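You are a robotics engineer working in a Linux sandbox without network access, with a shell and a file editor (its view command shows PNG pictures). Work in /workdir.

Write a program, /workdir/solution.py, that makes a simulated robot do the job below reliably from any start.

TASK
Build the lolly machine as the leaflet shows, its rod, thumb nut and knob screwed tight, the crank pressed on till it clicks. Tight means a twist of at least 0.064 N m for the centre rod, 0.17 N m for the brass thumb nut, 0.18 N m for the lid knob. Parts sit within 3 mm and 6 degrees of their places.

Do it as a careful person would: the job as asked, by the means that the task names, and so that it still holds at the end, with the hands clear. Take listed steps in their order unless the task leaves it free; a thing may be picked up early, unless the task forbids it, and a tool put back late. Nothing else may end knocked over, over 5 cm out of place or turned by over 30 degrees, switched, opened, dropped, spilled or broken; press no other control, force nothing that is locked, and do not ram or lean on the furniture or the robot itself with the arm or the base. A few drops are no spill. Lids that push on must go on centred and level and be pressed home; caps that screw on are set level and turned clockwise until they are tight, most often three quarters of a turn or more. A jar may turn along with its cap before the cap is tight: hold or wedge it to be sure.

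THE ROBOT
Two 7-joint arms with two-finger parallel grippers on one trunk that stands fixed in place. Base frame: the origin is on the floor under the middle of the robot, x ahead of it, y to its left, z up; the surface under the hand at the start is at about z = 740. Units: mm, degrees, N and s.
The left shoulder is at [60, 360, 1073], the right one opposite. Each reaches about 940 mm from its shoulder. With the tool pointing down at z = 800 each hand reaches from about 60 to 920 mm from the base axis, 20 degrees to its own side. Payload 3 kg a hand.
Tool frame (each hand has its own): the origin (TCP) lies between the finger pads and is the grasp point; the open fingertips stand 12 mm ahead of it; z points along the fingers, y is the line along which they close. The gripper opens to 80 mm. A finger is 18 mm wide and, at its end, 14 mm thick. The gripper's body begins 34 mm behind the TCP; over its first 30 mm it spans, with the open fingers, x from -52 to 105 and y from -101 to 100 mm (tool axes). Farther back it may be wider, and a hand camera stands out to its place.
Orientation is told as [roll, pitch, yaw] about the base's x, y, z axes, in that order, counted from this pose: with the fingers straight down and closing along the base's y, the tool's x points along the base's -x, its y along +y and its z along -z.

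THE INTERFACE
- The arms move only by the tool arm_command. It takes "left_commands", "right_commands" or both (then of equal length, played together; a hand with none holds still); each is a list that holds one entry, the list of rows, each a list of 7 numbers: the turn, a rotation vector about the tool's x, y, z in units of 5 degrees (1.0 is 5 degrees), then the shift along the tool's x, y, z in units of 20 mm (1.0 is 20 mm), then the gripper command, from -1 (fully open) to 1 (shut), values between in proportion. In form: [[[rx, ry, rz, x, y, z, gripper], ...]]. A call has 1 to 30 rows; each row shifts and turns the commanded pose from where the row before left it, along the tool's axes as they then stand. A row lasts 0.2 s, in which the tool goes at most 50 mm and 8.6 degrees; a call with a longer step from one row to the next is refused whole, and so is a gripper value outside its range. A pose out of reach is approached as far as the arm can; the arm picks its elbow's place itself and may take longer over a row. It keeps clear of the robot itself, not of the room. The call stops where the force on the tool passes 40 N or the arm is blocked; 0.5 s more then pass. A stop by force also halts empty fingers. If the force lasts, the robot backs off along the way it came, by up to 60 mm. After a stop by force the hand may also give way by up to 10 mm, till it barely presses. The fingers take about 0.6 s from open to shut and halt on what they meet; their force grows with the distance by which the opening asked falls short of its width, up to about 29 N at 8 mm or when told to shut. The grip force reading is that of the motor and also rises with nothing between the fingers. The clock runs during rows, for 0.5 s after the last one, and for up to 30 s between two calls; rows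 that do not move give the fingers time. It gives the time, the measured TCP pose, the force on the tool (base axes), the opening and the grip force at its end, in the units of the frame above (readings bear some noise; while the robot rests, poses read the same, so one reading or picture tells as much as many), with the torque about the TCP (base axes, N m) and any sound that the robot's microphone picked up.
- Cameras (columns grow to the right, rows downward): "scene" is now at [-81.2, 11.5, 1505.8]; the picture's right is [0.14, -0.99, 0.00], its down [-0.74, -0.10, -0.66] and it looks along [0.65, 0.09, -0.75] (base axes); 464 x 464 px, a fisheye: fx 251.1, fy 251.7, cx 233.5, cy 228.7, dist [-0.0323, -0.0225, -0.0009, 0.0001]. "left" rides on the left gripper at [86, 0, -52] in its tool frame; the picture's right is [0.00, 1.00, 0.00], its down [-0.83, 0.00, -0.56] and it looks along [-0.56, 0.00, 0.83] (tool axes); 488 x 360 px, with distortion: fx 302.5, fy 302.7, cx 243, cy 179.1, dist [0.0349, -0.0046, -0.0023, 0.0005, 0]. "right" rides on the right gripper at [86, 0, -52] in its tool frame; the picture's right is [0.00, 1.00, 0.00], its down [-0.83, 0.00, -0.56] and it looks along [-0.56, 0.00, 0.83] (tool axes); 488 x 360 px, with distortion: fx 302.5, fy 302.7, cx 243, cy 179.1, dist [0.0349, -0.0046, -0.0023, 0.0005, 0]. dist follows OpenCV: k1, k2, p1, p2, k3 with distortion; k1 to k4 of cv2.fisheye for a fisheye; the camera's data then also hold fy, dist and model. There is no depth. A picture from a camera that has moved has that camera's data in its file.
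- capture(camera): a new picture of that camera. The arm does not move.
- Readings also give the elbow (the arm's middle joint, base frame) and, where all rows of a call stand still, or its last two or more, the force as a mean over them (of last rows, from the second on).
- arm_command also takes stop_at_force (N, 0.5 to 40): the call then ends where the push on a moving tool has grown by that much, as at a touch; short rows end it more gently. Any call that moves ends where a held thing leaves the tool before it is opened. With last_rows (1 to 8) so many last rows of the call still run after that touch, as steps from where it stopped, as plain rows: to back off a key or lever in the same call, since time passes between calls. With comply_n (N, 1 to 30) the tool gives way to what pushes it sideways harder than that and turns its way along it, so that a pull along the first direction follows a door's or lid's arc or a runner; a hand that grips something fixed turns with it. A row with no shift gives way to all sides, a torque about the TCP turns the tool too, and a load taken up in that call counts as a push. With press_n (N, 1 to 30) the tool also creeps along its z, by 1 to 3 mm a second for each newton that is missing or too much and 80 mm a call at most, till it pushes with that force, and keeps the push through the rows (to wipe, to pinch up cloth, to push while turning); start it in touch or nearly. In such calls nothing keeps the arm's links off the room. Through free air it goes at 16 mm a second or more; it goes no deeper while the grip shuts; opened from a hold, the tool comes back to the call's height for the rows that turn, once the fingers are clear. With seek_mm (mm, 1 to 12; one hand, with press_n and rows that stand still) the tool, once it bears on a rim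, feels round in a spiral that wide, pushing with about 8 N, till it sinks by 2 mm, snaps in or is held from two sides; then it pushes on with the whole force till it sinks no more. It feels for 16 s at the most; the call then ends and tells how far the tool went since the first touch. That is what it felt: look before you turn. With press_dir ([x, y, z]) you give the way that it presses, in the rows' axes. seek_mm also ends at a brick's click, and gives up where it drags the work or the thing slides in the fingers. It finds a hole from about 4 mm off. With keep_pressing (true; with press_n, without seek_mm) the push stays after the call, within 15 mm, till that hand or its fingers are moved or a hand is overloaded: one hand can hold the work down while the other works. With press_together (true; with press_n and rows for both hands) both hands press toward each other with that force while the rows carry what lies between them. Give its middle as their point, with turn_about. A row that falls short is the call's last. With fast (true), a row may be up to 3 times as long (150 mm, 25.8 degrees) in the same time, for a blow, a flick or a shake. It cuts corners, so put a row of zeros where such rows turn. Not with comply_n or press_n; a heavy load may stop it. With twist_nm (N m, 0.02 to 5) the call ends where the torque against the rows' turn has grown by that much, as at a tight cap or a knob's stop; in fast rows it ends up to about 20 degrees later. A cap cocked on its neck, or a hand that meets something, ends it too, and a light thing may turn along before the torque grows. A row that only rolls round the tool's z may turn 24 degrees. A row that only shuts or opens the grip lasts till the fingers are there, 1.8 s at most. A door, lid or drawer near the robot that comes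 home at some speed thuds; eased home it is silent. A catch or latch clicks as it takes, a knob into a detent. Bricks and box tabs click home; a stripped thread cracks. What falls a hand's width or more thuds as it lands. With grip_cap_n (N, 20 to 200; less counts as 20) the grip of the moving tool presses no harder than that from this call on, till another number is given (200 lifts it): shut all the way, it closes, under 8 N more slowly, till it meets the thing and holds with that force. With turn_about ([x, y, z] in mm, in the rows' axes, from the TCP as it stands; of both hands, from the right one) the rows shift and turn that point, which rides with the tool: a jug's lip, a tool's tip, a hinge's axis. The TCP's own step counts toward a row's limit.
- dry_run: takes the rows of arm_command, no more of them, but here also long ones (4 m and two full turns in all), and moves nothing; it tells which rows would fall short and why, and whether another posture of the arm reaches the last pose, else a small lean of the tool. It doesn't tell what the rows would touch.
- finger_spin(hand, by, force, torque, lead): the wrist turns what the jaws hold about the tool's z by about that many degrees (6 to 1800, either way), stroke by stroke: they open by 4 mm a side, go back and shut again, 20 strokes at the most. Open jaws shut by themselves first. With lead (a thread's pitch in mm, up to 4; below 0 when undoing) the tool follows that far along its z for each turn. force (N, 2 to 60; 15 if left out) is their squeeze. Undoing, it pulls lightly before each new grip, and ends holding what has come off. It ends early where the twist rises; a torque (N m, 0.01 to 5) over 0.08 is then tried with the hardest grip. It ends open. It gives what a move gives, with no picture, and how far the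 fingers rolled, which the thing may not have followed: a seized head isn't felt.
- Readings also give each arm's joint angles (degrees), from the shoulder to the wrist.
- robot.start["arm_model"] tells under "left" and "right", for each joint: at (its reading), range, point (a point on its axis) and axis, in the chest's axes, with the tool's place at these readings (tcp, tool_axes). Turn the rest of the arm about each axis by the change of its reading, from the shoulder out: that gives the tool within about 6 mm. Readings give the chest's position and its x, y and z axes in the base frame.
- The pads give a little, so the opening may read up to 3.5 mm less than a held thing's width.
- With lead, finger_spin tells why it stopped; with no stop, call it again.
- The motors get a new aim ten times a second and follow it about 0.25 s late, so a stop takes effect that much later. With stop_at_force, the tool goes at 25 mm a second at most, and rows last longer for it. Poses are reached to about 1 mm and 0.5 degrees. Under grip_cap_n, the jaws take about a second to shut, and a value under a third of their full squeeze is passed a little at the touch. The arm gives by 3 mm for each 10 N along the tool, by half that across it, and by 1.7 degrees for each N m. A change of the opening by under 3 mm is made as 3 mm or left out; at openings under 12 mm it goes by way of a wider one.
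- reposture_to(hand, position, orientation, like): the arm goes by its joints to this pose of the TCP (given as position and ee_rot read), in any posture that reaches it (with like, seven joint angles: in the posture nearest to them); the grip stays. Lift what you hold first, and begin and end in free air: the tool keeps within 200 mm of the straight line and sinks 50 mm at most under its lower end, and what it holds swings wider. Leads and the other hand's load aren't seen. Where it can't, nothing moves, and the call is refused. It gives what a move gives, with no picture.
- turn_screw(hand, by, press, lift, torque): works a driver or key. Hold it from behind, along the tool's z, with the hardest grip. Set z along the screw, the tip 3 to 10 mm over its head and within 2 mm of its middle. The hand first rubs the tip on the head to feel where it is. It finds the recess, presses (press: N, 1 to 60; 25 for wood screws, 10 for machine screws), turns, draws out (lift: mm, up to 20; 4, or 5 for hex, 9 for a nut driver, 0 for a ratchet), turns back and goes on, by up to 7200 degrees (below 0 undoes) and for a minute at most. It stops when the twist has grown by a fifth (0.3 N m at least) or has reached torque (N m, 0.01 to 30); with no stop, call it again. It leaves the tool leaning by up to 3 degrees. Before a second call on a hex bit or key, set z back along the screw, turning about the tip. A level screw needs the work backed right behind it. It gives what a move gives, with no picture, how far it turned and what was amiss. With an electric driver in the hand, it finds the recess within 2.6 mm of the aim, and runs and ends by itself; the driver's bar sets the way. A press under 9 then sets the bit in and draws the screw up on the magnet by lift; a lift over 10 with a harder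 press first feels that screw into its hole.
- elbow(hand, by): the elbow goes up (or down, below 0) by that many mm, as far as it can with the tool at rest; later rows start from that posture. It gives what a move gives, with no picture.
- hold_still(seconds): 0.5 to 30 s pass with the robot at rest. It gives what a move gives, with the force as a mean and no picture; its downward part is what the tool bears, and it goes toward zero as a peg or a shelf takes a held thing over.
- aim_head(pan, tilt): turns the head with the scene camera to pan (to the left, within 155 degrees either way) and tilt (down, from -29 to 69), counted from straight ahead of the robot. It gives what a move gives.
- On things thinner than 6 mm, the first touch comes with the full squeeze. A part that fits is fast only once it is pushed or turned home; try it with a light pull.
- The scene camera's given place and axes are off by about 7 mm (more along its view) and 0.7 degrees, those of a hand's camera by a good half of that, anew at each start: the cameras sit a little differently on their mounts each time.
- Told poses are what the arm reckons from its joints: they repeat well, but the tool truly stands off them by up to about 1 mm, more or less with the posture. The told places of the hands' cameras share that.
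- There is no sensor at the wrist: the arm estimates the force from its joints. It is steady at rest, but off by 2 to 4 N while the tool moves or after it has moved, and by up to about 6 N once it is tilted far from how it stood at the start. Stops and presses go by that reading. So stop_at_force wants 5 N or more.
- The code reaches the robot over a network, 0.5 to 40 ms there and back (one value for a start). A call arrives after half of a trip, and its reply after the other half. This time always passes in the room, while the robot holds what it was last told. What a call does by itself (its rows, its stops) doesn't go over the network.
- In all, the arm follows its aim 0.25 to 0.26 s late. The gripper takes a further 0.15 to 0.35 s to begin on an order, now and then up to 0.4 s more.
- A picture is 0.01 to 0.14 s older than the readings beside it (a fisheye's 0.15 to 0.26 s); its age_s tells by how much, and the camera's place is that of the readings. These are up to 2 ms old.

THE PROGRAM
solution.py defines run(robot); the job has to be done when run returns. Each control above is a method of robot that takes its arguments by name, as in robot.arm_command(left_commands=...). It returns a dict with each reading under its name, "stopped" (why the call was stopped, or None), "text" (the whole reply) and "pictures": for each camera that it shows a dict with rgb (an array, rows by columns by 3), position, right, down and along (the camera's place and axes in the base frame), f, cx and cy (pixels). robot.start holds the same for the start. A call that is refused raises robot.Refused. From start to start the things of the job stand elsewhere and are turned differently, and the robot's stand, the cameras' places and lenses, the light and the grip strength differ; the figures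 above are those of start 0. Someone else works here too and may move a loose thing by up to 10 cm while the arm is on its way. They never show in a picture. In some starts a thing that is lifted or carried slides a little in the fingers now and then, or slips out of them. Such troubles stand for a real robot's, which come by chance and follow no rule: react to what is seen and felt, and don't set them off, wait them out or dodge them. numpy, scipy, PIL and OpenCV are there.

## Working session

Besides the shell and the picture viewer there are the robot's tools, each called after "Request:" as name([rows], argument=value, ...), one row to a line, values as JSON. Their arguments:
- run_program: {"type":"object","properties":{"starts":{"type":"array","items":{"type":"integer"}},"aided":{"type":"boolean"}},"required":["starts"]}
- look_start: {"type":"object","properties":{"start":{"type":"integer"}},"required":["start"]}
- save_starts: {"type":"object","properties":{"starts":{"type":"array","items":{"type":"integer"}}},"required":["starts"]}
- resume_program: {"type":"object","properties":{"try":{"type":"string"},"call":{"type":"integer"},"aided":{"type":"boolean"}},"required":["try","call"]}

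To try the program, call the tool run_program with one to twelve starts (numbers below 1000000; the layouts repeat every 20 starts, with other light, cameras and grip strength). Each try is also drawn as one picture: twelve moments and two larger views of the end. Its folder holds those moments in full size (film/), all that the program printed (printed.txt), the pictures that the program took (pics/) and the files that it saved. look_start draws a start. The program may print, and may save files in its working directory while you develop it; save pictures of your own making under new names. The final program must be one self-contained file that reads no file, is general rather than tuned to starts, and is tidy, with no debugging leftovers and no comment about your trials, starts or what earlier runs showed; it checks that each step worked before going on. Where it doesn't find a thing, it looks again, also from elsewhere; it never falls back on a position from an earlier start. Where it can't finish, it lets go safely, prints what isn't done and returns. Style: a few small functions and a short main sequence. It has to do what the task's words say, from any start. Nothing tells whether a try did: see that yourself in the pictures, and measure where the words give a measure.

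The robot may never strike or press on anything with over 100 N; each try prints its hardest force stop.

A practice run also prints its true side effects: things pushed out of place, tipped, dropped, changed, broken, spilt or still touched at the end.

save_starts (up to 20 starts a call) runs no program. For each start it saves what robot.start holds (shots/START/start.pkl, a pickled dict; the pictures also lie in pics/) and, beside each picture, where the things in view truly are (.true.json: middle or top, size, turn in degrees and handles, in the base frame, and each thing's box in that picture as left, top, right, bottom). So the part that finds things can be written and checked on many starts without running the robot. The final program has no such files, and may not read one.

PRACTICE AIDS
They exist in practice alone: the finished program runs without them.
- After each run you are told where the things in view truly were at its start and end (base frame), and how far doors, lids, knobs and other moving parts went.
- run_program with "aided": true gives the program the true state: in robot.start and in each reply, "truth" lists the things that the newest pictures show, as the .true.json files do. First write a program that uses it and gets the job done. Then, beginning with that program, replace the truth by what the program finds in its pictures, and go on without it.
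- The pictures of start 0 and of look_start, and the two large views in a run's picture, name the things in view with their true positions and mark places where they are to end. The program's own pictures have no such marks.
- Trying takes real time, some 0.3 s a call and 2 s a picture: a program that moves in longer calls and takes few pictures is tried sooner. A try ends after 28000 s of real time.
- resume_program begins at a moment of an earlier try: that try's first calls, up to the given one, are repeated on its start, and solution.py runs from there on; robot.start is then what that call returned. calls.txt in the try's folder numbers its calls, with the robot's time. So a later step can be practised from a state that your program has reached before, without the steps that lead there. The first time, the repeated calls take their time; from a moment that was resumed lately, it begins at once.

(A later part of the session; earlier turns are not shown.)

```bash
cd /workdir && cat src/d_* src/e_* src/f_*
```

```text
# ---------------------------------------------------------------- pictures and edge fitting

class View:
    """A hand-camera picture with the camera's pose and the triangles that may hide things in it."""

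    def __init__(self, picture, camera, blockers=()):
        self.rgb = picture['rgb']
        self.image = cv2.GaussianBlur(self.rgb.astype(np.float32), (0, 0), 0.6)
        self.focal = np.array([picture['f'], picture['fy']])
        self.centre = np.array([picture['cx'], picture['cy']])
        self.dist = np.array(picture['dist'], float)
        self.camera, self.blockers = camera, list(blockers)
        self.size = np.array(self.rgb.shape[1::-1])

    def seen_from(self, camera):
        """The same picture in another frame, with nothing in the way."""
        twin = copy.copy(self)
        twin.camera, twin.blockers = camera, []
        return twin

    def behind(self, *blockers):
        """The same picture with more (shape, pose) things in the way."""
        twin = copy.copy(self)
        twin.blockers = [*self.blockers, *blockers]
        return twin

    def lens(self, local):
        """Pixels of points that are given in the camera's frame."""
        x, y = np.moveaxis(np.clip(local[..., :2] / np.maximum(local[..., 2:], 1e-3), -1.5, 1.5), -1, 0)
        k1, k2, p1, p2, k3 = self.dist
        rr = x * x + y * y
        scale = 1 + rr * (k1 + rr * (k2 + rr * k3))
        return np.stack([x * scale + 2 * p1 * x * y + p2 * (rr + 2 * x * x),
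                         y * scale + p1 * (rr + 2 * y * y) + 2 * p2 * x * y], -1) * self.focal + self.centre

    def project(self, points):
        return self.lens(carry(inv(self.camera), points))

    def inside(self, pixels, margin=3):
        return ((pixels > margin) & (pixels < self.size - 1 - margin)).all(-1)

    def sample(self, image, pixels):
        return cv2.remap(image, pixels.astype(np.float32), None, cv2.INTER_LINEAR, borderMode=cv2.BORDER_REPLICATE)

    def colours(self):
        """Each pixel's colour class, judged against the table's own colour."""
        red, green, blue = np.moveaxis(np.log(cv2.GaussianBlur(self.image, (0, 0), 1.0) + 8), -1, 0)
        tones = np.stack([red - green, blue - green, (red + green + blue) / 3])
        tan = (abs(tones[0] - 0.14) < 0.17) & (abs(tones[1] + 0.22) < 0.1)
        red, blue, light = tones - np.median(tones[:, tan | ~tan.any()], 1)[:, None, None]
        return np.select([red > 0.5, blue > 0.45, blue < -0.4, light < -0.75, red - blue > 0.22, blue - red > 0.13],
                         [RED, BLUE, YELLOW, BLACK, WOOD, GREY]).astype(np.uint8)

    def colours_without(self, things, low=True):
        """The colour classes on the table top, with the blockers and the given (shape, pose) things blanked out."""
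        top = cv2.morphologyEx((self.colours == BARE).astype(np.uint8), cv2.MORPH_OPEN, np.ones((25, 25)))
        if top.any():
            cv2.fillConvexPoly(top, cv2.convexHull(cv2.findNonZero(top)), 1)
        colours = np.pad(np.where(top | (not low), self.colours, UNSEEN)[1:-1, 1:-1], 1, constant_values=UNSEEN)
        for shape, pose in [*self.blockers, *things]:
            local = carry(inv(self.camera) @ pose, np.r_[shape.hull, shape.points])
            if (local[:, 2] > 20).any():
                hull = cv2.convexHull(self.lens(local[local[:, 2] > 20]).astype(np.int32))
                cv2.fillConvexPoly(colours, hull, UNSEEN)
                cv2.polylines(colours, [hull], True, UNSEEN, 12 if shape is FINGER else 5)
        return colours

    def edge_points(self, shape, pose, blockers=(), most=1000):
        """The visible edge points of a shape, with their pixels and normals; all poses are in the camera's frame."""
        points, tangents, lifted = shape.outline(pose)
        pixels = self.lens(carry(pose, points))
        seen = np.flatnonzero(self.inside(pixels))
        seen = seen[~hidden(carry(pose, lifted[seen]), [*blockers, (shape, pose)])]
        if shape.dark:  # its edges show only against something else
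            seen = seen[~hidden(3 * carry(pose, lifted[seen]), [(shape, pose)])]
        seen = seen[::len(seen) // most + 1]
        run = self.lens(carry(pose, points[seen] + 0.1 * tangents[seen])) - pixels[seen]
        return points[seen], pixels[seen], unit(run[:, ::-1] * (1, -1))

    def edge_match(self, shape, pose, trials, blur=2.0):
        """How well the edges match at each trial pose, of many that look much like `pose`; all in the base frame."""
        to_camera = inv(self.camera)
        points, _, normals = self.edge_points(shape, to_camera @ pose, [(s, to_camera @ p) for s, p in self.blockers], 200)
        if not len(points):
            return np.zeros((len(trials), 0))
        local = to_camera @ trials
        pixels = self.lens((points @ local[:, :3, :3].transpose(0, 2, 1) + local[:, None, :3, 3]).astype(np.float32))
        step = np.linalg.norm(self.sample(self.image, pixels + blur * normals)
                              - self.sample(self.image, pixels - blur * normals), axis=2)
        return step / (step + 30) * self.inside(pixels, 0)

    def count(self, shape, pose):
        """How many of a shape's edge points are in sight."""
        return self.edge_match(shape, pose, pose[None]).size

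    def contrast(self, pixels, normals, reach):
        """The strength of the picture's edges at half-pixel steps along each normal."""
        steps = np.arange(-2 * reach - 2, 2 * reach + 3) / 2
        line = pixels[:, None] + steps[:, None] * normals[:, None]
        aside = (normals[:, ::-1] * (1, -1))[:, None]
        profile = sum(self.sample(self.image, line + k * aside) for k in (-1.2, 0, 1.2)) / 3
        return np.linalg.norm(profile[:, 2:] - profile[:, :-2], axis=2), steps[1:-1]

    def nearest_edges(self, pixels, normals, reach):
        """For each point the offset along its normal to the likeliest edge, and a weight from 0 to 1."""
        if not len(pixels):
            return np.zeros(0), np.zeros(0)
        strength, steps = self.contrast(pixels, normals, reach)
        before, here, after = strength[:, :-2], strength[:, 1:-1], strength[:, 2:]
        weight = np.where((here >= before) & (here > after), here ** 2 / (here ** 2 + 7.0 ** 2), 0)
        best = (weight * here ** 0.3 * np.exp(-(steps[1:-1] / reach) ** 2)).argmax(1)
        before, here, after, weight = (v[np.arange(len(best)), best] for v in (before, here, after, weight))
        fraction = np.clip((before - after) / np.minimum(2 * (before - 2 * here + after), -1e-6), -0.5, 0.5)
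        return steps[1:-1][best] + fraction / 2, weight


def adjust(scene, spread, reaches=(5, 3, 2, 2)):
    """Least-squares fit of model edges to pictures.

    scene(parameters) lists (view, shape, pose in the camera's frame); spread is each parameter's prior spread
    about 0. Returns the parameters and, for each entry, how well each of its edge points lies on an edge.
    """
    spread = np.asarray(spread, float)
    values = np.zeros(len(spread))
    for reach in reaches:
        entries = scene(values)
        poses = np.array([[pose for _, _, pose in scene(values + 0.01 * e)] for e in np.eye(len(values))])
        parts = []
        for k, (view, shape, pose) in enumerate(entries):
            blockers = [(s, inv(view.camera) @ p) for s, p in view.blockers]
            blockers += [(s, p) for v, s, p in entries if v is view and p is not pose]
            points, pixels, normals = view.edge_points(shape, pose, blockers)
            local = carry(pose, points)
            gain = np.stack([((view.lens(local + 0.01 * e) - pixels) * normals).sum(1) for e in np.eye(3)], 1)
            lever = gain[:, :, None] * np.c_[points, np.ones(len(points))][:, None]
            slopes = lever.reshape(-1, 12) @ (poses[:, k] - pose)[:, :3].reshape(-1, 12).T * 1e4
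            parts.append((*view.nearest_edges(pixels, normals, reach), slopes))
        offset, weight, slopes = map(np.concatenate, zip(*parts))
        step = np.zeros(len(values))
        for width in np.geomspace(reach / 2, reach / 4, 6):
            weighted = slopes.T * weight / (1 + ((slopes @ step - offset) / width) ** 2) ** 2
            step = np.linalg.solve(weighted @ slopes + np.diag(spread ** -2), weighted @ offset - values / spread ** 2)
        values = values + step
    return values, [w * (abs(s @ step - o) < 0.8) for o, w, s in parts]


def share(hits):
    """The share of edge points that lie on edges, over several pictures."""
    hits = np.concatenate(hits, -1)
    return hits.sum(-1) / (hits.shape[-1] + 10)


def fit(views, shape, pose, spread, reaches=(5, 3, 2, 2), about=None):
    """Refines a shape's pose; spread holds the freedom of three shifts and three turns in the frame `about`."""
    about = pose if about is None else about
    free = np.flatnonzero(spread)

    def moved(values):
        six = np.zeros(6)
        six[free] = values
        return about @ nudge(six) @ inv(about) @ pose

    values, hits = adjust(lambda v: [(view, shape, inv(view.camera) @ moved(v)) for view in views],
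                          np.asarray(spread)[free], reaches)
    return moved(values), share(hits)


def refit(views, shape, pose, spread, about, nudges):
    """Fits a shape where it should be; and, in case that it has moved, farther afield and after the likeliest nudge."""
    trials = about @ nudges @ inv(about) @ pose
    rough = trials[share([view.edge_match(shape, pose, trials) for view in views]).argmax()]
    fits = [fit(views, shape, start, spread, reaches, about)
            for start, reaches in ((pose, (3, 2, 2)), (pose, (8, 5, 3, 2, 2)), (rough, (5, 3, 2, 2)))]
    return fits[np.argmax([edges - doubt for (_, edges), doubt in zip(fits, (0, 0.02, 0.08))])]


# ---------------------------------------------------------------- arm geometry

def hand_spheres(opening):
    """The gripper's bulk as (x, y, z, radius) in the tool frame."""
    y = opening / 2
    half = [(0, y + 7, 3, 10), (0, y + 15, -12, 11), (0, y + 19, -28, 12), (0, 16, -58, 23), (0, 48, -58, 23),
            (0, 80, -58, 23), (0, 25, -85, 32), (0, 72, -82, 31), (0, 50, -135, 36), (0, 84, -138, 33)]
    middle = [(-36, 0, -66, 25), (95, 0, -68, 21), (62, 0, -84, 18), (0, 0, -140, 50), (0, 0, -195, 55), (0, 0, -255, 55)]
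    return np.array(half + [(a, -b, c, r) for a, b, c, r in half] + middle, float)


def hand_corners(opening):
    """The points of the gripper and wrist that would meet the table first, in the tool frame."""
    quarter = np.array([(9, opening / 2 + 12, 12), (20, 104, -35), (32, 104, -100), (70, 90, -205)])
    return np.array([(-54, y, -47) for y in (-20, 20)] + [(98, y, -50) for y in (-16, 16)]
                    + [corner * (x, y, 1) for corner in quarter for x in (-1, 1) for y in (-1, 1)])


class Arm:
    """The kinematics of one arm; its methods take many postures or poses at once."""

    def __init__(self, side, start):
        model, chest = start['arm_model'][side], np.array(start['chest position'])
        self.at, self.range = np.array(model['at']), np.array(model['range'])
        self.pivots, self.axes = np.array(model['point']) + chest, unit(np.array(model['axis']))
        self.tool = shift(*(model['tcp'] + chest))
        self.tool[:3, :3] = np.transpose(model['tool_axes'])
        self.outward = np.sign(self.pivots[0, 1])
        self.rest = tool(330, 600 * self.outward, TABLE + 300, 20 * self.outward)
        self.rest_joints = self.postures([self.rest])[0][0]
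        self.rest_bulk = self.spheres(self.rest_joints[None], 80)[0]

    def links(self, joints):
        """How each link has moved from the model's posture."""
        steps = np.tile(np.eye(4), (len(joints), 7, 1, 1))
        turns = ((joints - self.at)[..., None] * self.axes).reshape(-1, 3)
        steps[..., :3, :3] = Rotation.from_rotvec(turns, degrees=True).as_matrix().reshape(-1, 7, 3, 3)
        steps[..., :3, 3] = self.pivots - np.einsum('nkij,kj->nki', steps[..., :3, :3], self.pivots)
        return np.stack(list(itertools.accumulate(np.moveaxis(steps, 1, 0), np.matmul)), 1)

    def postures(self, poses, near=None):
        """Joint angles for tool poses, elbow up or near a posture, and the degrees left to the joints' limits."""
        poses = np.array(poses)
        joints = np.zeros((len(poses), 7)) + ([0, 20, 0, 115, 0, 45, 0] if near is None else near)
        if near is None:
            wrist = poses[:, :3, 3] - 205 * poses[:, :3, 2] - self.pivots[0]
            bearing = np.degrees(np.arctan2(wrist[:, 1], wrist[:, 0]))
            yaw = np.degrees(np.arctan2(-poses[:, 0, 1], poses[:, 1, 1]))
            joints[:, 0], joints[:, 6] = -self.outward * bearing, self.outward * (yaw - bearing)
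        for _ in range(14):
            links = self.links(joints)
            tool = links[:, -1] @ self.tool
            miss = np.c_[(poses - tool)[:, :3, 3] / 300,
                         Rotation.from_matrix(poses[:, :3, :3] @ tool[:, :3, :3].transpose(0, 2, 1)).as_rotvec()]
            axes = np.einsum('nkij,kj->nki', links[..., :3, :3], self.axes)
            pivots = np.einsum('nkij,kj->nki', links[..., :3, :3], self.pivots) + links[..., :3, 3]
            slopes = np.concatenate([np.cross(axes, tool[:, None, :3, 3] - pivots) / 300, axes], -1)
            eased = slopes * np.array([1, 1, 0.15, 1, 1, 1, 1])[:, None]
            step = eased @ np.linalg.solve(slopes.transpose(0, 2, 1) @ eased + 0.002 * np.eye(6), miss[..., None])
            joints += np.degrees(step[..., 0]) / np.maximum(2 * abs(step).max(1), 1)
        if near is None:
            joints = self.range.mean(1) + wrap(joints - self.range.mean(1))
        slack = np.minimum(joints - self.range[:, 0], self.range[:, 1] - joints).min(1)
        return joints, np.where(abs(miss).max(1) < 0.005, np.minimum(slack, joints[:, 3] - 35), -99)

    def spheres(self, joints, opening, load=()):
        """The bulk of forearm, hand and load as (x, y, z, radius) in the base frame."""
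        elbow, wrist, inward = self.pivots[3], self.pivots[5], -self.outward * self.axes[5]
        forearm = np.array([(*(wrist + along * (elbow - wrist) + aside * inward), radius) for along, aside, radius in
                            [(0, 0, 62), (0, 70, 58), (0.3, 55, 62), (0.6, 0, 100), (1, 0, 120)]])
        knuckle = np.array([(*(wrist + carry(self.tool, (0, 0, -205))) / 2, 60)])
        links = self.links(joints)
        groups = [(links[:, -1] @ self.tool, np.array([*hand_spheres(opening), *load])),
                  (links[:, 5], knuckle), (links[:, 4], forearm)]
        return np.concatenate([moved_spheres(poses, local) for poses, local in groups], 1)


def moved_spheres(poses, spheres):
    centres = np.einsum('nij,kj->nki', poses[:, :3, :3], spheres[:, :3]) + poses[:, None, :3, 3]
    return np.concatenate([centres, np.broadcast_to(spheres[:, 3:], (*centres.shape[:2], 1))], -1)


# ---------------------------------------------------------------- moving a hand

class Trouble(Exception):
    """A step did not go as it should."""


class Slip(Trouble):
    """A part has left the fingers."""

    def __init__(self, name, pose):
        super().__init__(f'the {name} slipped out of the fingers')
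        self.name, self.pose = name, pose


class Hand(Arm):
    """One arm with its gripper and camera, and its latest readings."""

    def __init__(self, robot, side):
        super().__init__(side, robot.start)
        self.robot, self.side = robot, side
        self.read(robot.start)
        self.opening, self.load, self.held, self.origin = 80, None, None, None
        picture = robot.start['pictures'][side]
        camera = shift(*picture['position'])
        camera[:3, :3] = Rotation.from_matrix(np.transpose([picture[k] for k in ('right', 'down', 'along')])).as_matrix()
        self.mount = inv(self.pose) @ camera

    def read(self, reply):
        position, angles, self.joints, self.force, self.torque, self.width = (
            np.array(reply[f'{self.side}_{key}'], float)
            for key in ('position', 'ee_rot', 'joint angles', 'contact_force', 'wrist_torque', 'width'))
        self.pose = shift(*position) @ turn(z=angles[2]) @ turn(y=angles[1]) @ turn(x=angles[0]) @ DOWN
        self.text, self.stopped = reply['text'], reply['stopped']

    def call(self, control, **arguments):
        try:
            self.read(getattr(self.robot, control)(**arguments))
        except self.robot.Refused as refusal:
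            raise Trouble(f'the robot refused a move: {refusal}') from refusal
        if self.load and (self.width < 1 or 'left the tool' in self.text):
            name, self.load = self.load, None
            raise Slip(name, self.pose @ self.held)

    def play(self, steps, **options):
        """Plays steps (three shifts and three turns each, in the tool's axes) until the robot stops them."""
        rows = [[*map(float, (*step[3:] / 5, *step[:3] / 20, 1 - self.opening / 40))] for step in steps]
        for first in range(0, len(rows), 30):
            self.call('arm_command', **{f'{self.side}_commands': [rows[first:first + 30]]}, **options)
            if self.stopped:
                break
        return self.stopped

    def move(self, *poses, speed=240.0, **options):
        """Goes through the poses, easing in and out, at up to `speed` mm a second. Tells why it stopped, if it did."""
        path = [self.pose, *poses]
        legs = np.linalg.norm([as_six(inv(a) @ b).reshape(2, 3) for a, b in itertools.pairwise(path)], axis=2)
        marks = np.r_[0, np.cumsum((legs / (speed / 5, min(speed / 12, 8.3))).max(1) + 1e-4)]
        count = np.arange(1, int(marks[-1] + min(marks[-1], speed / 100) + 1) + 1)
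        pace = np.minimum(np.minimum(count, count[::-1]), 1 + speed / 100)
        stations = between(path, marks, np.r_[0, np.cumsum(pace)] * marks[-1] / pace.sum())
        return self.play([as_six(inv(a) @ b) for a, b in itertools.pairwise(stations)], **options)

    def stay(self, rows=2, **options):
        return self.play(np.zeros((rows, 6)), **options)

    def miss(self, pose):
        """How far the tool is from a pose, in mm and degrees."""
        return np.linalg.norm(as_six(inv(self.pose) @ pose))

    def reach(self, *poses, speed=240.0):
        """Goes through free air."""
        if self.move(*poses, speed=speed) or self.miss(poses[-1]) > 8 and (self.stay(4) or self.miss(poses[-1]) > 8):
            debug('held up', '', None, None, as_six(inv(self.pose) @ poses[-1]), self.joints)
            raise Trouble(f'the {self.side} hand was held up: {self.stopped or "out of reach"}')

    def settle(self, pose, speed=100.0):
        """Goes through free air and takes out what is left of the error."""
        for _ in range(4):
            self.reach(pose, speed=speed)
            if self.miss(pose) < 0.4:
                break

    def grip(self, opening):
        self.opening = opening
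        self.stay(1)

    def drifted(self):
        """Whether the elbow has wandered far from the place that plans assume for it."""
        elbows = self.links(np.array([self.joints, self.postures([self.pose])[0][0]]))[:, 2] @ (*self.pivots[3], 1)
        return np.linalg.norm(elbows[0] - elbows[1]) > 110

    def load_spheres(self):
        if not self.load:
            return []
        return [(*point, 4) for point in carry(self.held, SHAPES[self.load].spread_points)]

    def bulk(self):
        return self.spheres(self.joints[None], self.width, self.load_spheres())[0]

    def fingers(self):
        return [turn(z=angle) @ shift(y=self.width / 2) for angle in (0, 180)]

    def look(self):
        self.stay(1)
        picture = self.robot.capture(camera=self.side)['pictures'][self.side]
        return View(picture, self.pose @ self.mount, [(FINGER, self.pose @ finger) for finger in self.fingers()])

    def route(self, goal, height):
        """Poses and postures on the way across at a height, from over the hand to over the goal; None if out of reach."""
        rise, fall = (np.linspace(pose, shift(z=max(height - pose[2, 3], 0)) @ pose, 5) for pose in (self.pose, goal))
        rising, rise_slack = self.postures(rise, self.joints)
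        falling, fall_slack = self.postures(fall, self.postures([goal])[0][0])
        joints = np.linspace(rising[-1], falling[-1], 26)
        poses = self.links(joints)[:, -1] @ self.tool
        poses[:, 2, 3] = np.linspace(rise[-1, 2, 3], fall[-1, 2, 3], 26)
        poses[[0, -1]] = rise[-1], fall[-1]
        return (poses, self.postures(poses, joints)[0]) if min(*rise_slack[1:], *fall_slack) > -5 else None
```

```bash
cd /workdir && cat src/g_* src/h_*
```

```text
# ---------------------------------------------------------------- the bench

def prisms(name, pose):
    """The room that a thing takes, as prisms: (pose of the top, half sizes, rounding)."""
    if name in BOXES:
        return [(pose @ shift(x, y, top) @ turn(*slope), (a, b), 0) for x, y, a, b, top, *slope in BOXES[name]]
    points, middle = carry(pose, SHAPES[name].points), carry(pose, SHAPES[name].middle)[:2]
    return [(shift(*middle, points[:, 2].max()), (0, 0), np.linalg.norm(points[:, :2] - middle, axis=1).max())]


def gap_to(spheres, obstacles):
    """The least gap of each set of spheres to the prisms."""
    gap = np.full(len(spheres), 999.0)
    for pose, half, rounding in obstacles:
        local = carry(inv(pose), spheres[..., :3])
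        aside = np.maximum(np.linalg.norm(np.maximum(abs(local[..., :2]) - half, 0), axis=-1) - rounding, 0)
        gap = np.minimum(gap, (np.hypot(aside, np.maximum(local[..., 2], 0)) - spheres[..., 3]).min(1))
    return gap


def gap_between(spheres, others):
    """The least gap of each set of spheres to one other set."""
    distance = np.linalg.norm(spheres[:, :, None, :3] - others[:, :3], axis=-1)
    return (distance - spheres[:, :, None, 3] - others[:, 3]).min((1, 2))


class Bench:
    """What is known of the things on the table, and the two hands that work among them."""

    def __init__(self, robot):
        self.hands = [Hand(robot, side) for side in ('left', 'right')]
        self.places, self.built, self.failed_grips, self.area, self.touched = {}, [], [], None, None
        self.loose = {'crank', *THREADS}

    def other(self, hand):
        return self.hands[hand is self.hands[0]]

    def machine(self):
        body = self.places['body']
        return {'body': body, **{name: body @ SEATS[name] for name in self.built}}

    def to_fit(self):
        return [name for name in SEATS if name not in self.built]

    def supposing(self, gone=(), built=(), **places):
        """A copy to plan with, in which some things are gone, fitted or in other places."""
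        trial = copy.copy(self)
        trial.built = [*self.built, *built]
        trial.places = {name: pose for name, pose in (self.places | places).items() if name not in (*gone, *built)}
        return trial

    def things(self, ignore=()):
        things = {**self.places, **(self.machine() if 'body' in self.places else {})}
        return {name: pose for name, pose in things.items() if name not in ignore}

    def shapes(self, ignore=()):
        return [(SHAPES[name], pose) for name, pose in self.things(ignore).items()]

    def obstacles(self, ignore=()):
        shoulders = [(shift(*hand.pivots[0]), (0, 0), 110) for hand in self.hands if 'shoulders' not in ignore]
        return shoulders + [prism for name, pose in self.things(ignore).items() for prism in prisms(name, pose)]

    def rate(self, hand, poses, opening, ignore=(), beside=None):
        """How much room, in mm or degrees, the arm has at each tool pose and on its way down to it."""
        poses = np.array(poses)
        joints, slack = hand.postures(poses)
        spheres = hand.spheres(joints, opening)
        apart = gap_between(spheres, self.other(hand).rest_bulk) - 70 if beside is None else gap_between(spheres, beside)
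        slack = np.minimum(slack, hand.postures(shift(z=130) @ poses, joints)[1])
        return np.min([np.where(slack > -2, slack, -99), 12 + abs(joints[:, 5]), apart, gap_to(spheres, self.obstacles(ignore))], 0)

    def way(self, hand, goal):
        """A hand's route to a goal at the lowest height that clears everything; None if none does."""
        options, other = [(4, None)], self.other(hand).bulk()
        for height in np.arange(max(min(hand.pose[2, 3], goal[2, 3]), TABLE + 140), TABLE + 520, 30):
            route = hand.route(goal, height)
            if route:
                spheres = hand.spheres(route[1], hand.width, hand.load_spheres())
                apart = gap_between(spheres, other)
                apart = apart.min() + max(26 - max(min(apart[[0, -1]]), 10), 0)
                options.append((min(gap_to(spheres, self.obstacles()).min(), apart, 25), route))
                if options[-1][0] == 25:
                    break
        if options[-1][0] < 25: debug('tight travel', hand.side, None, None, max(option[0] for option in options))
        return max(options, key=lambda option: option[0])[1]

    def lowered(self, hand, poses, joints, goal):
        """A route that rises only where something is in the way: a load is carried low, where a fall does little harm."""
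        spheres = hand.spheres(joints, hand.width, hand.load_spheres())
        obstacles = [*self.obstacles(['shoulders']), (shift(z=TABLE + 5), (2000, 2000), 0)]
        heights = poses[:, 2, 3] - sum(5 * (gap_to(spheres - (0, 0, drop, 0), obstacles) > 25) for drop in range(5, 500, 5))
        heights[[0, -1]] = np.maximum(heights[[0, -1]], (hand.pose[2, 3], goal[2, 3]))
        apart = abs(np.arange(len(poses)) - np.arange(len(poses))[:, None])
        heights = (heights - 60 * np.maximum(apart - 1, 0)).max(1)
        return [shift(z=height - pose[2, 3]) @ pose for height, pose in zip(heights, poses)]

    def travel(self, hand, goal, opening=None):
        """Takes a hand to a pose; the jaws move on the way down."""
        route = self.way(hand, goal)
        if route is None:
            raise Trouble(f'the {hand.side} hand finds no clear way')
        if hand.load:
            hand.reach(*self.lowered(hand, *route, goal), speed=80 if hand.load == 'body' else 180)
        else:
            hand.reach(*route[0])
        hand.opening = hand.opening if opening is None else opening
        hand.reach(goal, speed=140)

    def park(self, hand):
        """Takes a hand out of the way, and there brings its elbow back up if that has drifted."""
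        if hand.miss(hand.rest) > 20:
            self.travel(hand, hand.rest)
        if hand.drifted():
            debug('drift', hand.side, None, None, hand.joints)
            with contextlib.suppress(Trouble):
                hand.call('reposture_to', hand=hand.side, position=hand.rest[:3, 3].tolist(),
                          orientation=[0, 0, float(yaw_of(hand.rest @ DOWN))], like=hand.rest_joints.tolist())
            debug('drift', hand.side, None, None, hand.joints)

    def make_way(self, hand):
        """Readies an empty hand for work, with the other one parked unless that holds something."""
        if not self.other(hand).load:
            self.park(self.other(hand))
            if hand.drifted():
                self.park(hand)

    def look_at(self, point, distance, yaws=range(0, 360, 30), tilt=0):
        """A picture of a point, from as near to the given distance as a free hand has room for."""
        options = []
        for hand, extra, lean in itertools.product([hand for hand in self.hands if not hand.load], (0, 40, 80, 160), (0, 25)):
            back = shift(*-carry(hand.mount, (0, 0, distance + extra)))
            poses = [tool(*point, yaw, max(tilt - lean, -40)) @ back for yaw in yaws]
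            beside = self.other(hand).bulk() if self.other(hand).load else None
            for pose, room in zip(poses, self.rate(hand, poses, 80, beside=beside)):
                options.append((min(room, 22) - extra / 20 - lean / 4 - hand.miss(pose) / 200, hand, pose))
        for _, hand, pose in sorted([option for option in options if option[0] > -10], key=lambda option: -option[0]):
            self.make_way(hand)
            if self.way(hand, pose):
                self.travel(hand, pose, 80)
                return hand.look()
        raise Trouble('no camera can be brought to look there')

    def free(self, name, poses):
        """The gap to the other things at each of a thing's poses on the table; below 0 outside the area in use."""
        corners = carry(poses[0], SHAPES[name].hull)[:, :2]
        corners = corners[np.pad(ConvexHull(corners).vertices, (0, 1), 'wrap')]
        along = np.r_[0, np.cumsum(np.linalg.norm(np.diff(corners, axis=0), axis=1))]
        rim = [(*(np.interp(mark, along, column) for column in corners.T), TABLE) for mark in np.arange(0, along[-1], 10)]
        spheres = moved_spheres(poses @ inv(poses[0]), np.pad(rim, ((0, 0), (0, 1))))
        outside = (spheres[..., :2] @ self.area[:, :2].T + self.area[:, 2]).max((1, 2))
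        return np.where(outside > 5, -1, gap_to(spheres, self.obstacles([name])))


# ---------------------------------------------------------------- finding things

def resting(name, lean):
    """The pose of a thing that lies on the floor of its frame, turned by `lean`, with its middle over the origin."""
    shape = SHAPES[name]
    return shift(*-carry(lean, shape.middle)[:2], -carry(lean, shape.hull)[:, 2].min()) @ lean


def upright(name):
    return resting(name, turn(x={'chute': 16, 'crank': 14, 'coin': 49}.get(name, 0)))


def alike(pose, other, degrees=12):
    """Whether two poses have the same side up."""
    return pose[2, :3] @ other[2, :3] > np.cos(np.radians(degrees))


def comes_to_rest(name, up):
    """The side of a part that ends up on top when it is let go with the given side up."""
    around = SHAPES[name].hull - SHAPES[name].scatter(3000).mean(0)
    for steps in np.random.default_rng(0).normal(0, 0.015, (100, 80, 3)):
        ups = np.r_[[up], unit(up + steps)]
        up = ups[(ups @ around.T).min(1).argmax()]
    return up


@functools.cache
def leans_of(name):
    """The ways in which a part can come to rest, upright first and then the likeliest."""
    leans = []
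    for up in unit(np.random.default_rng(0).normal(size=(60, 3))):
        x, y, z = comes_to_rest(name, up)
        z = abs(z) if name in REVERSIBLE else z
        roll, pitch = np.degrees((np.arcsin(x), np.arctan2(y, z)) if name in KEYED else (0, np.arccos(z)))
        leans.append(resting(name, turn(y=-roll) @ turn(x=pitch)))
    leans = sorted(leans, key=lambda lean: -sum(alike(lean, other) for other in leans))
    leans = [upright(name), *leans, *[resting(name, turn(x=90))] * (name not in KEYED)]
    return [lean for k, lean in enumerate(leans) if not any(alike(lean, other) for other in leans[:k])]


def has_heading(name, pose):
    return name in KEYED or abs(pose[2, 2]) < 0.99


def centre(name, pose):
    return carry(pose, SHAPES[name].middle)


@functools.cache
def colour_probes(name, up):
    """Points on the top of a thing that lies with the given side up, and as many just around it."""
    shape, up = SHAPES[name], unit(np.array(up))
    count, margin = int(30 + shape.radius / 2), min(0.3 * shape.radius, 40)
    top = shape.scatter(8 * count, up)
    around = top + margin * unit(np.cross(np.random.default_rng(1).normal(size=top.shape), up))
    outward = ((around - top) * (top - shape.middle)).sum(1) > 0
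    apart = np.linalg.norm(np.cross(around[:, None] - top, up), axis=2).min(1) * outward
    return np.r_[top[:count], around[np.argsort(-apart)[:count]]]


def others_than(bench, name):
    return bench.shapes([name, *{'holder': SLOTS, 'body': bench.built}.get(name, ())])


def colour_maps(bench, views, name):
    return [(view, view.colours_without(others_than(bench, name), name != 'leaflet')) for view in views]


def colour_counts(maps, name, poses):
    """For poses with the same side up: how many probes show the thing's colour and how many don't, on it and around it."""
    probes = colour_probes(name, tuple(poses[0, 2, :3].round(1)))
    points = probes @ poses[:, :3, :3].transpose(0, 2, 1) + poses[:, None, :3, 3]
    own, other = np.zeros((2, len(poses), 2))
    for view, colours in maps:
        column, row = np.moveaxis(np.clip(view.project(points) + 0.5, 0, view.size - 1).astype(int), -1, 0)
        seen = colours[row, column].reshape(len(poses), 2, -1)
        own += (seen == COLOURS[name]).sum(2)
        other += 0.7 * (seen == BARE).sum(2) + 0.3 * ((seen != UNSEEN) & (seen != COLOURS[name])).sum(2)
    return own, other


def colour_match(maps, name, poses):
    own, other = colour_counts(maps, name, poses)
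    return own[:, 0] / (own + other + 5)[:, 0] - (own[:, 1] + 3) / (own + other + 3)[:, 1]


def likely_poses(maps, name, leans):
    """Rough poses on the table, all unlike each other, where a thing's colour and size fit best."""
    shape, kernel = SHAPES[name], np.ones((7, 7))
    step = min(shape.radius / 4, 20)
    cells = np.stack(np.meshgrid(np.arange(150, 1100, step), span(700, step), TABLE + centre(name, leans[0])[2]), -1)[:, :, 0]
    votes = np.zeros(cells.shape[:2])
    for view, colours in maps:
        seen = cv2.remap(colours, view.project(cells).astype(np.float32), None, cv2.INTER_NEAREST, borderValue=UNSEEN)
        votes += cv2.dilate(1.0 * (seen == COLOURS[name]), kernel) - cv2.erode(1.0 * (seen == BARE), kernel)
    cells = cells[votes > (-1 if name == 'leaflet' else 0)]
    if not len(cells):
        return []
    spots = np.tile(shift(z=TABLE), (len(cells), 1, 1))
    spots[:, :2, 3] = cells[:, :2]
    yaws = span(40, 20) - 90 if name == 'leaflet' else range(0, 360, 20)
    groups = [spots @ turn(z=yaw) @ lean for lean in leans for yaw in (yaws if has_heading(name, lean) else [0])]
    match, found = np.concatenate([colour_match(maps, name, group) for group in groups]), []
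    poses = np.concatenate(groups)[np.argsort(-match)[:(match > max(0.1, match.max() - 0.25)).sum()]]
    probes = np.c_[shape.middle + shape.radius * np.eye(3), np.ones(3)].T
    while len(poses) and len(found) < 4 * len(groups) ** 0.5:
        found.append(poses[0])
        poses = poses[np.linalg.norm((poses - poses[0]) @ probes, axis=1).max(1) > 0.3 * shape.radius]
    return found


def snap_to_edges(views, name, pose, scale):
    """The best (match, pose) among poses on the table around a rough one."""
    about, reach = shift(*centre(name, pose)), scale * min(SHAPES[name].radius / 4, 20)
    yaws = scale * span(10, 5) if has_heading(name, pose) else [0]
    trials = about @ grid(*[span(reach, reach / 3)] * 2, [0], [0], [0], yaws) @ inv(about) @ pose
    blurs = [max(1.5, reach / 4 * view.focal[0] / np.linalg.norm((view.camera - about)[:3, 3])) for view in views]
    match = share([view.edge_match(SHAPES[name], pose, trials, blur) for view, blur in zip(views, blurs)])
    return match.max(), trials[match.argmax()]


def locate(bench, views, name, leans):
    """The best (score, pose) of a thing on the table; a score over 1 leaves no doubt that it is there."""
    maps = colour_maps(bench, views, name)
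    rough = [snap_to_edges(views, name, pose, 1) for pose in likely_poses(maps, name, leans)]
    rough.sort(key=lambda entry: -entry[0] - colour_match(maps, name, entry[1][None])[0])
    found = [(0, None)]
    for _, pose in rough[:4 + len(leans)]:
        for scale in 1, 1 / 3:
            pose = snap_to_edges(views, name, pose, scale)[1]
        spread = (3, 3, 0.1, 0, 0, 4 * has_heading(name, pose))
        pose, edges = fit(views, SHAPES[name], pose, spread, (4, 3, 2, 2), shift(*centre(name, pose)))
        found.append((edges + colour_match(maps, name, pose[None])[0], pose))
    return max(found, key=lambda entry: entry[0])


def rough_poses(views, name, point, leans, scale):
    """A thing near a point with each of the leans and at all headings, the best match first."""
    rough = [snap_to_edges(views, name, on_table(*point[:2], yaw) @ lean, scale)
             for lean in leans for yaw in (range(0, 360, 18) if has_heading(name, lean) else [0])]
    return [pose for _, pose in sorted(rough, key=lambda entry: -entry[0])]


def fit_resting(views, name, point, leans):
    """Fits (pose, share of edges) of a thing that rests on the table near a point."""
    for lean in leans:
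        for pose in rough_poses(views, name, point, [lean], 1)[:3]:
            for scale in 1 / 2, 1 / 6:
                pose = snap_to_edges(views, name, pose, scale)[1]
            spread = (3, 3, 0.1, 0, 0, 4 * has_heading(name, lean))
            yield fit(views, SHAPES[name], pose, spread, (7, 5, 3, 2, 2), shift(*centre(name, pose)))


def fit_propped(views, name, point):
    """Fits (pose, share of edges) of a part that may lean on something; with so much freedom they count for less."""
    shape = SHAPES[name]
    leans = [shift(z=lift) @ resting(name, turn(y=roll) @ turn(x=pitch)) for lift in (2, 13)
             for roll in span(80 * (name in KEYED), 20)
             for pitch in np.arange(-180 * (name in KEYED), 181, 20 / np.cos(np.radians(roll)))]
    for pose in rough_poses(views, name, point, leans, 1.5)[:20]:
        for scale in 1, 1 / 2, 1 / 2, 1 / 4:
            about, step = shift(*centre(name, pose)), scale * shape.radius / 16
            for nudges in grid(*[span(2 * step, step)] * 3), grid([0], [0], [0], *[scale * span(12, 6)] * 3):
                trials = about @ nudges @ inv(about) @ pose
                pose = trials[share([view.edge_match(shape, pose, trials, max(1.5, 2 * step)) for view in views]).argmax()]
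        pose, edges = fit(views, shape, pose, (3, 3, 3, 4, 4, 4), (7, 5, 3, 2, 2), shift(*centre(name, pose)))
        if carry(pose, shape.hull)[:, 2].min() > TABLE - 2:
            yield pose, edges - 0.06
```

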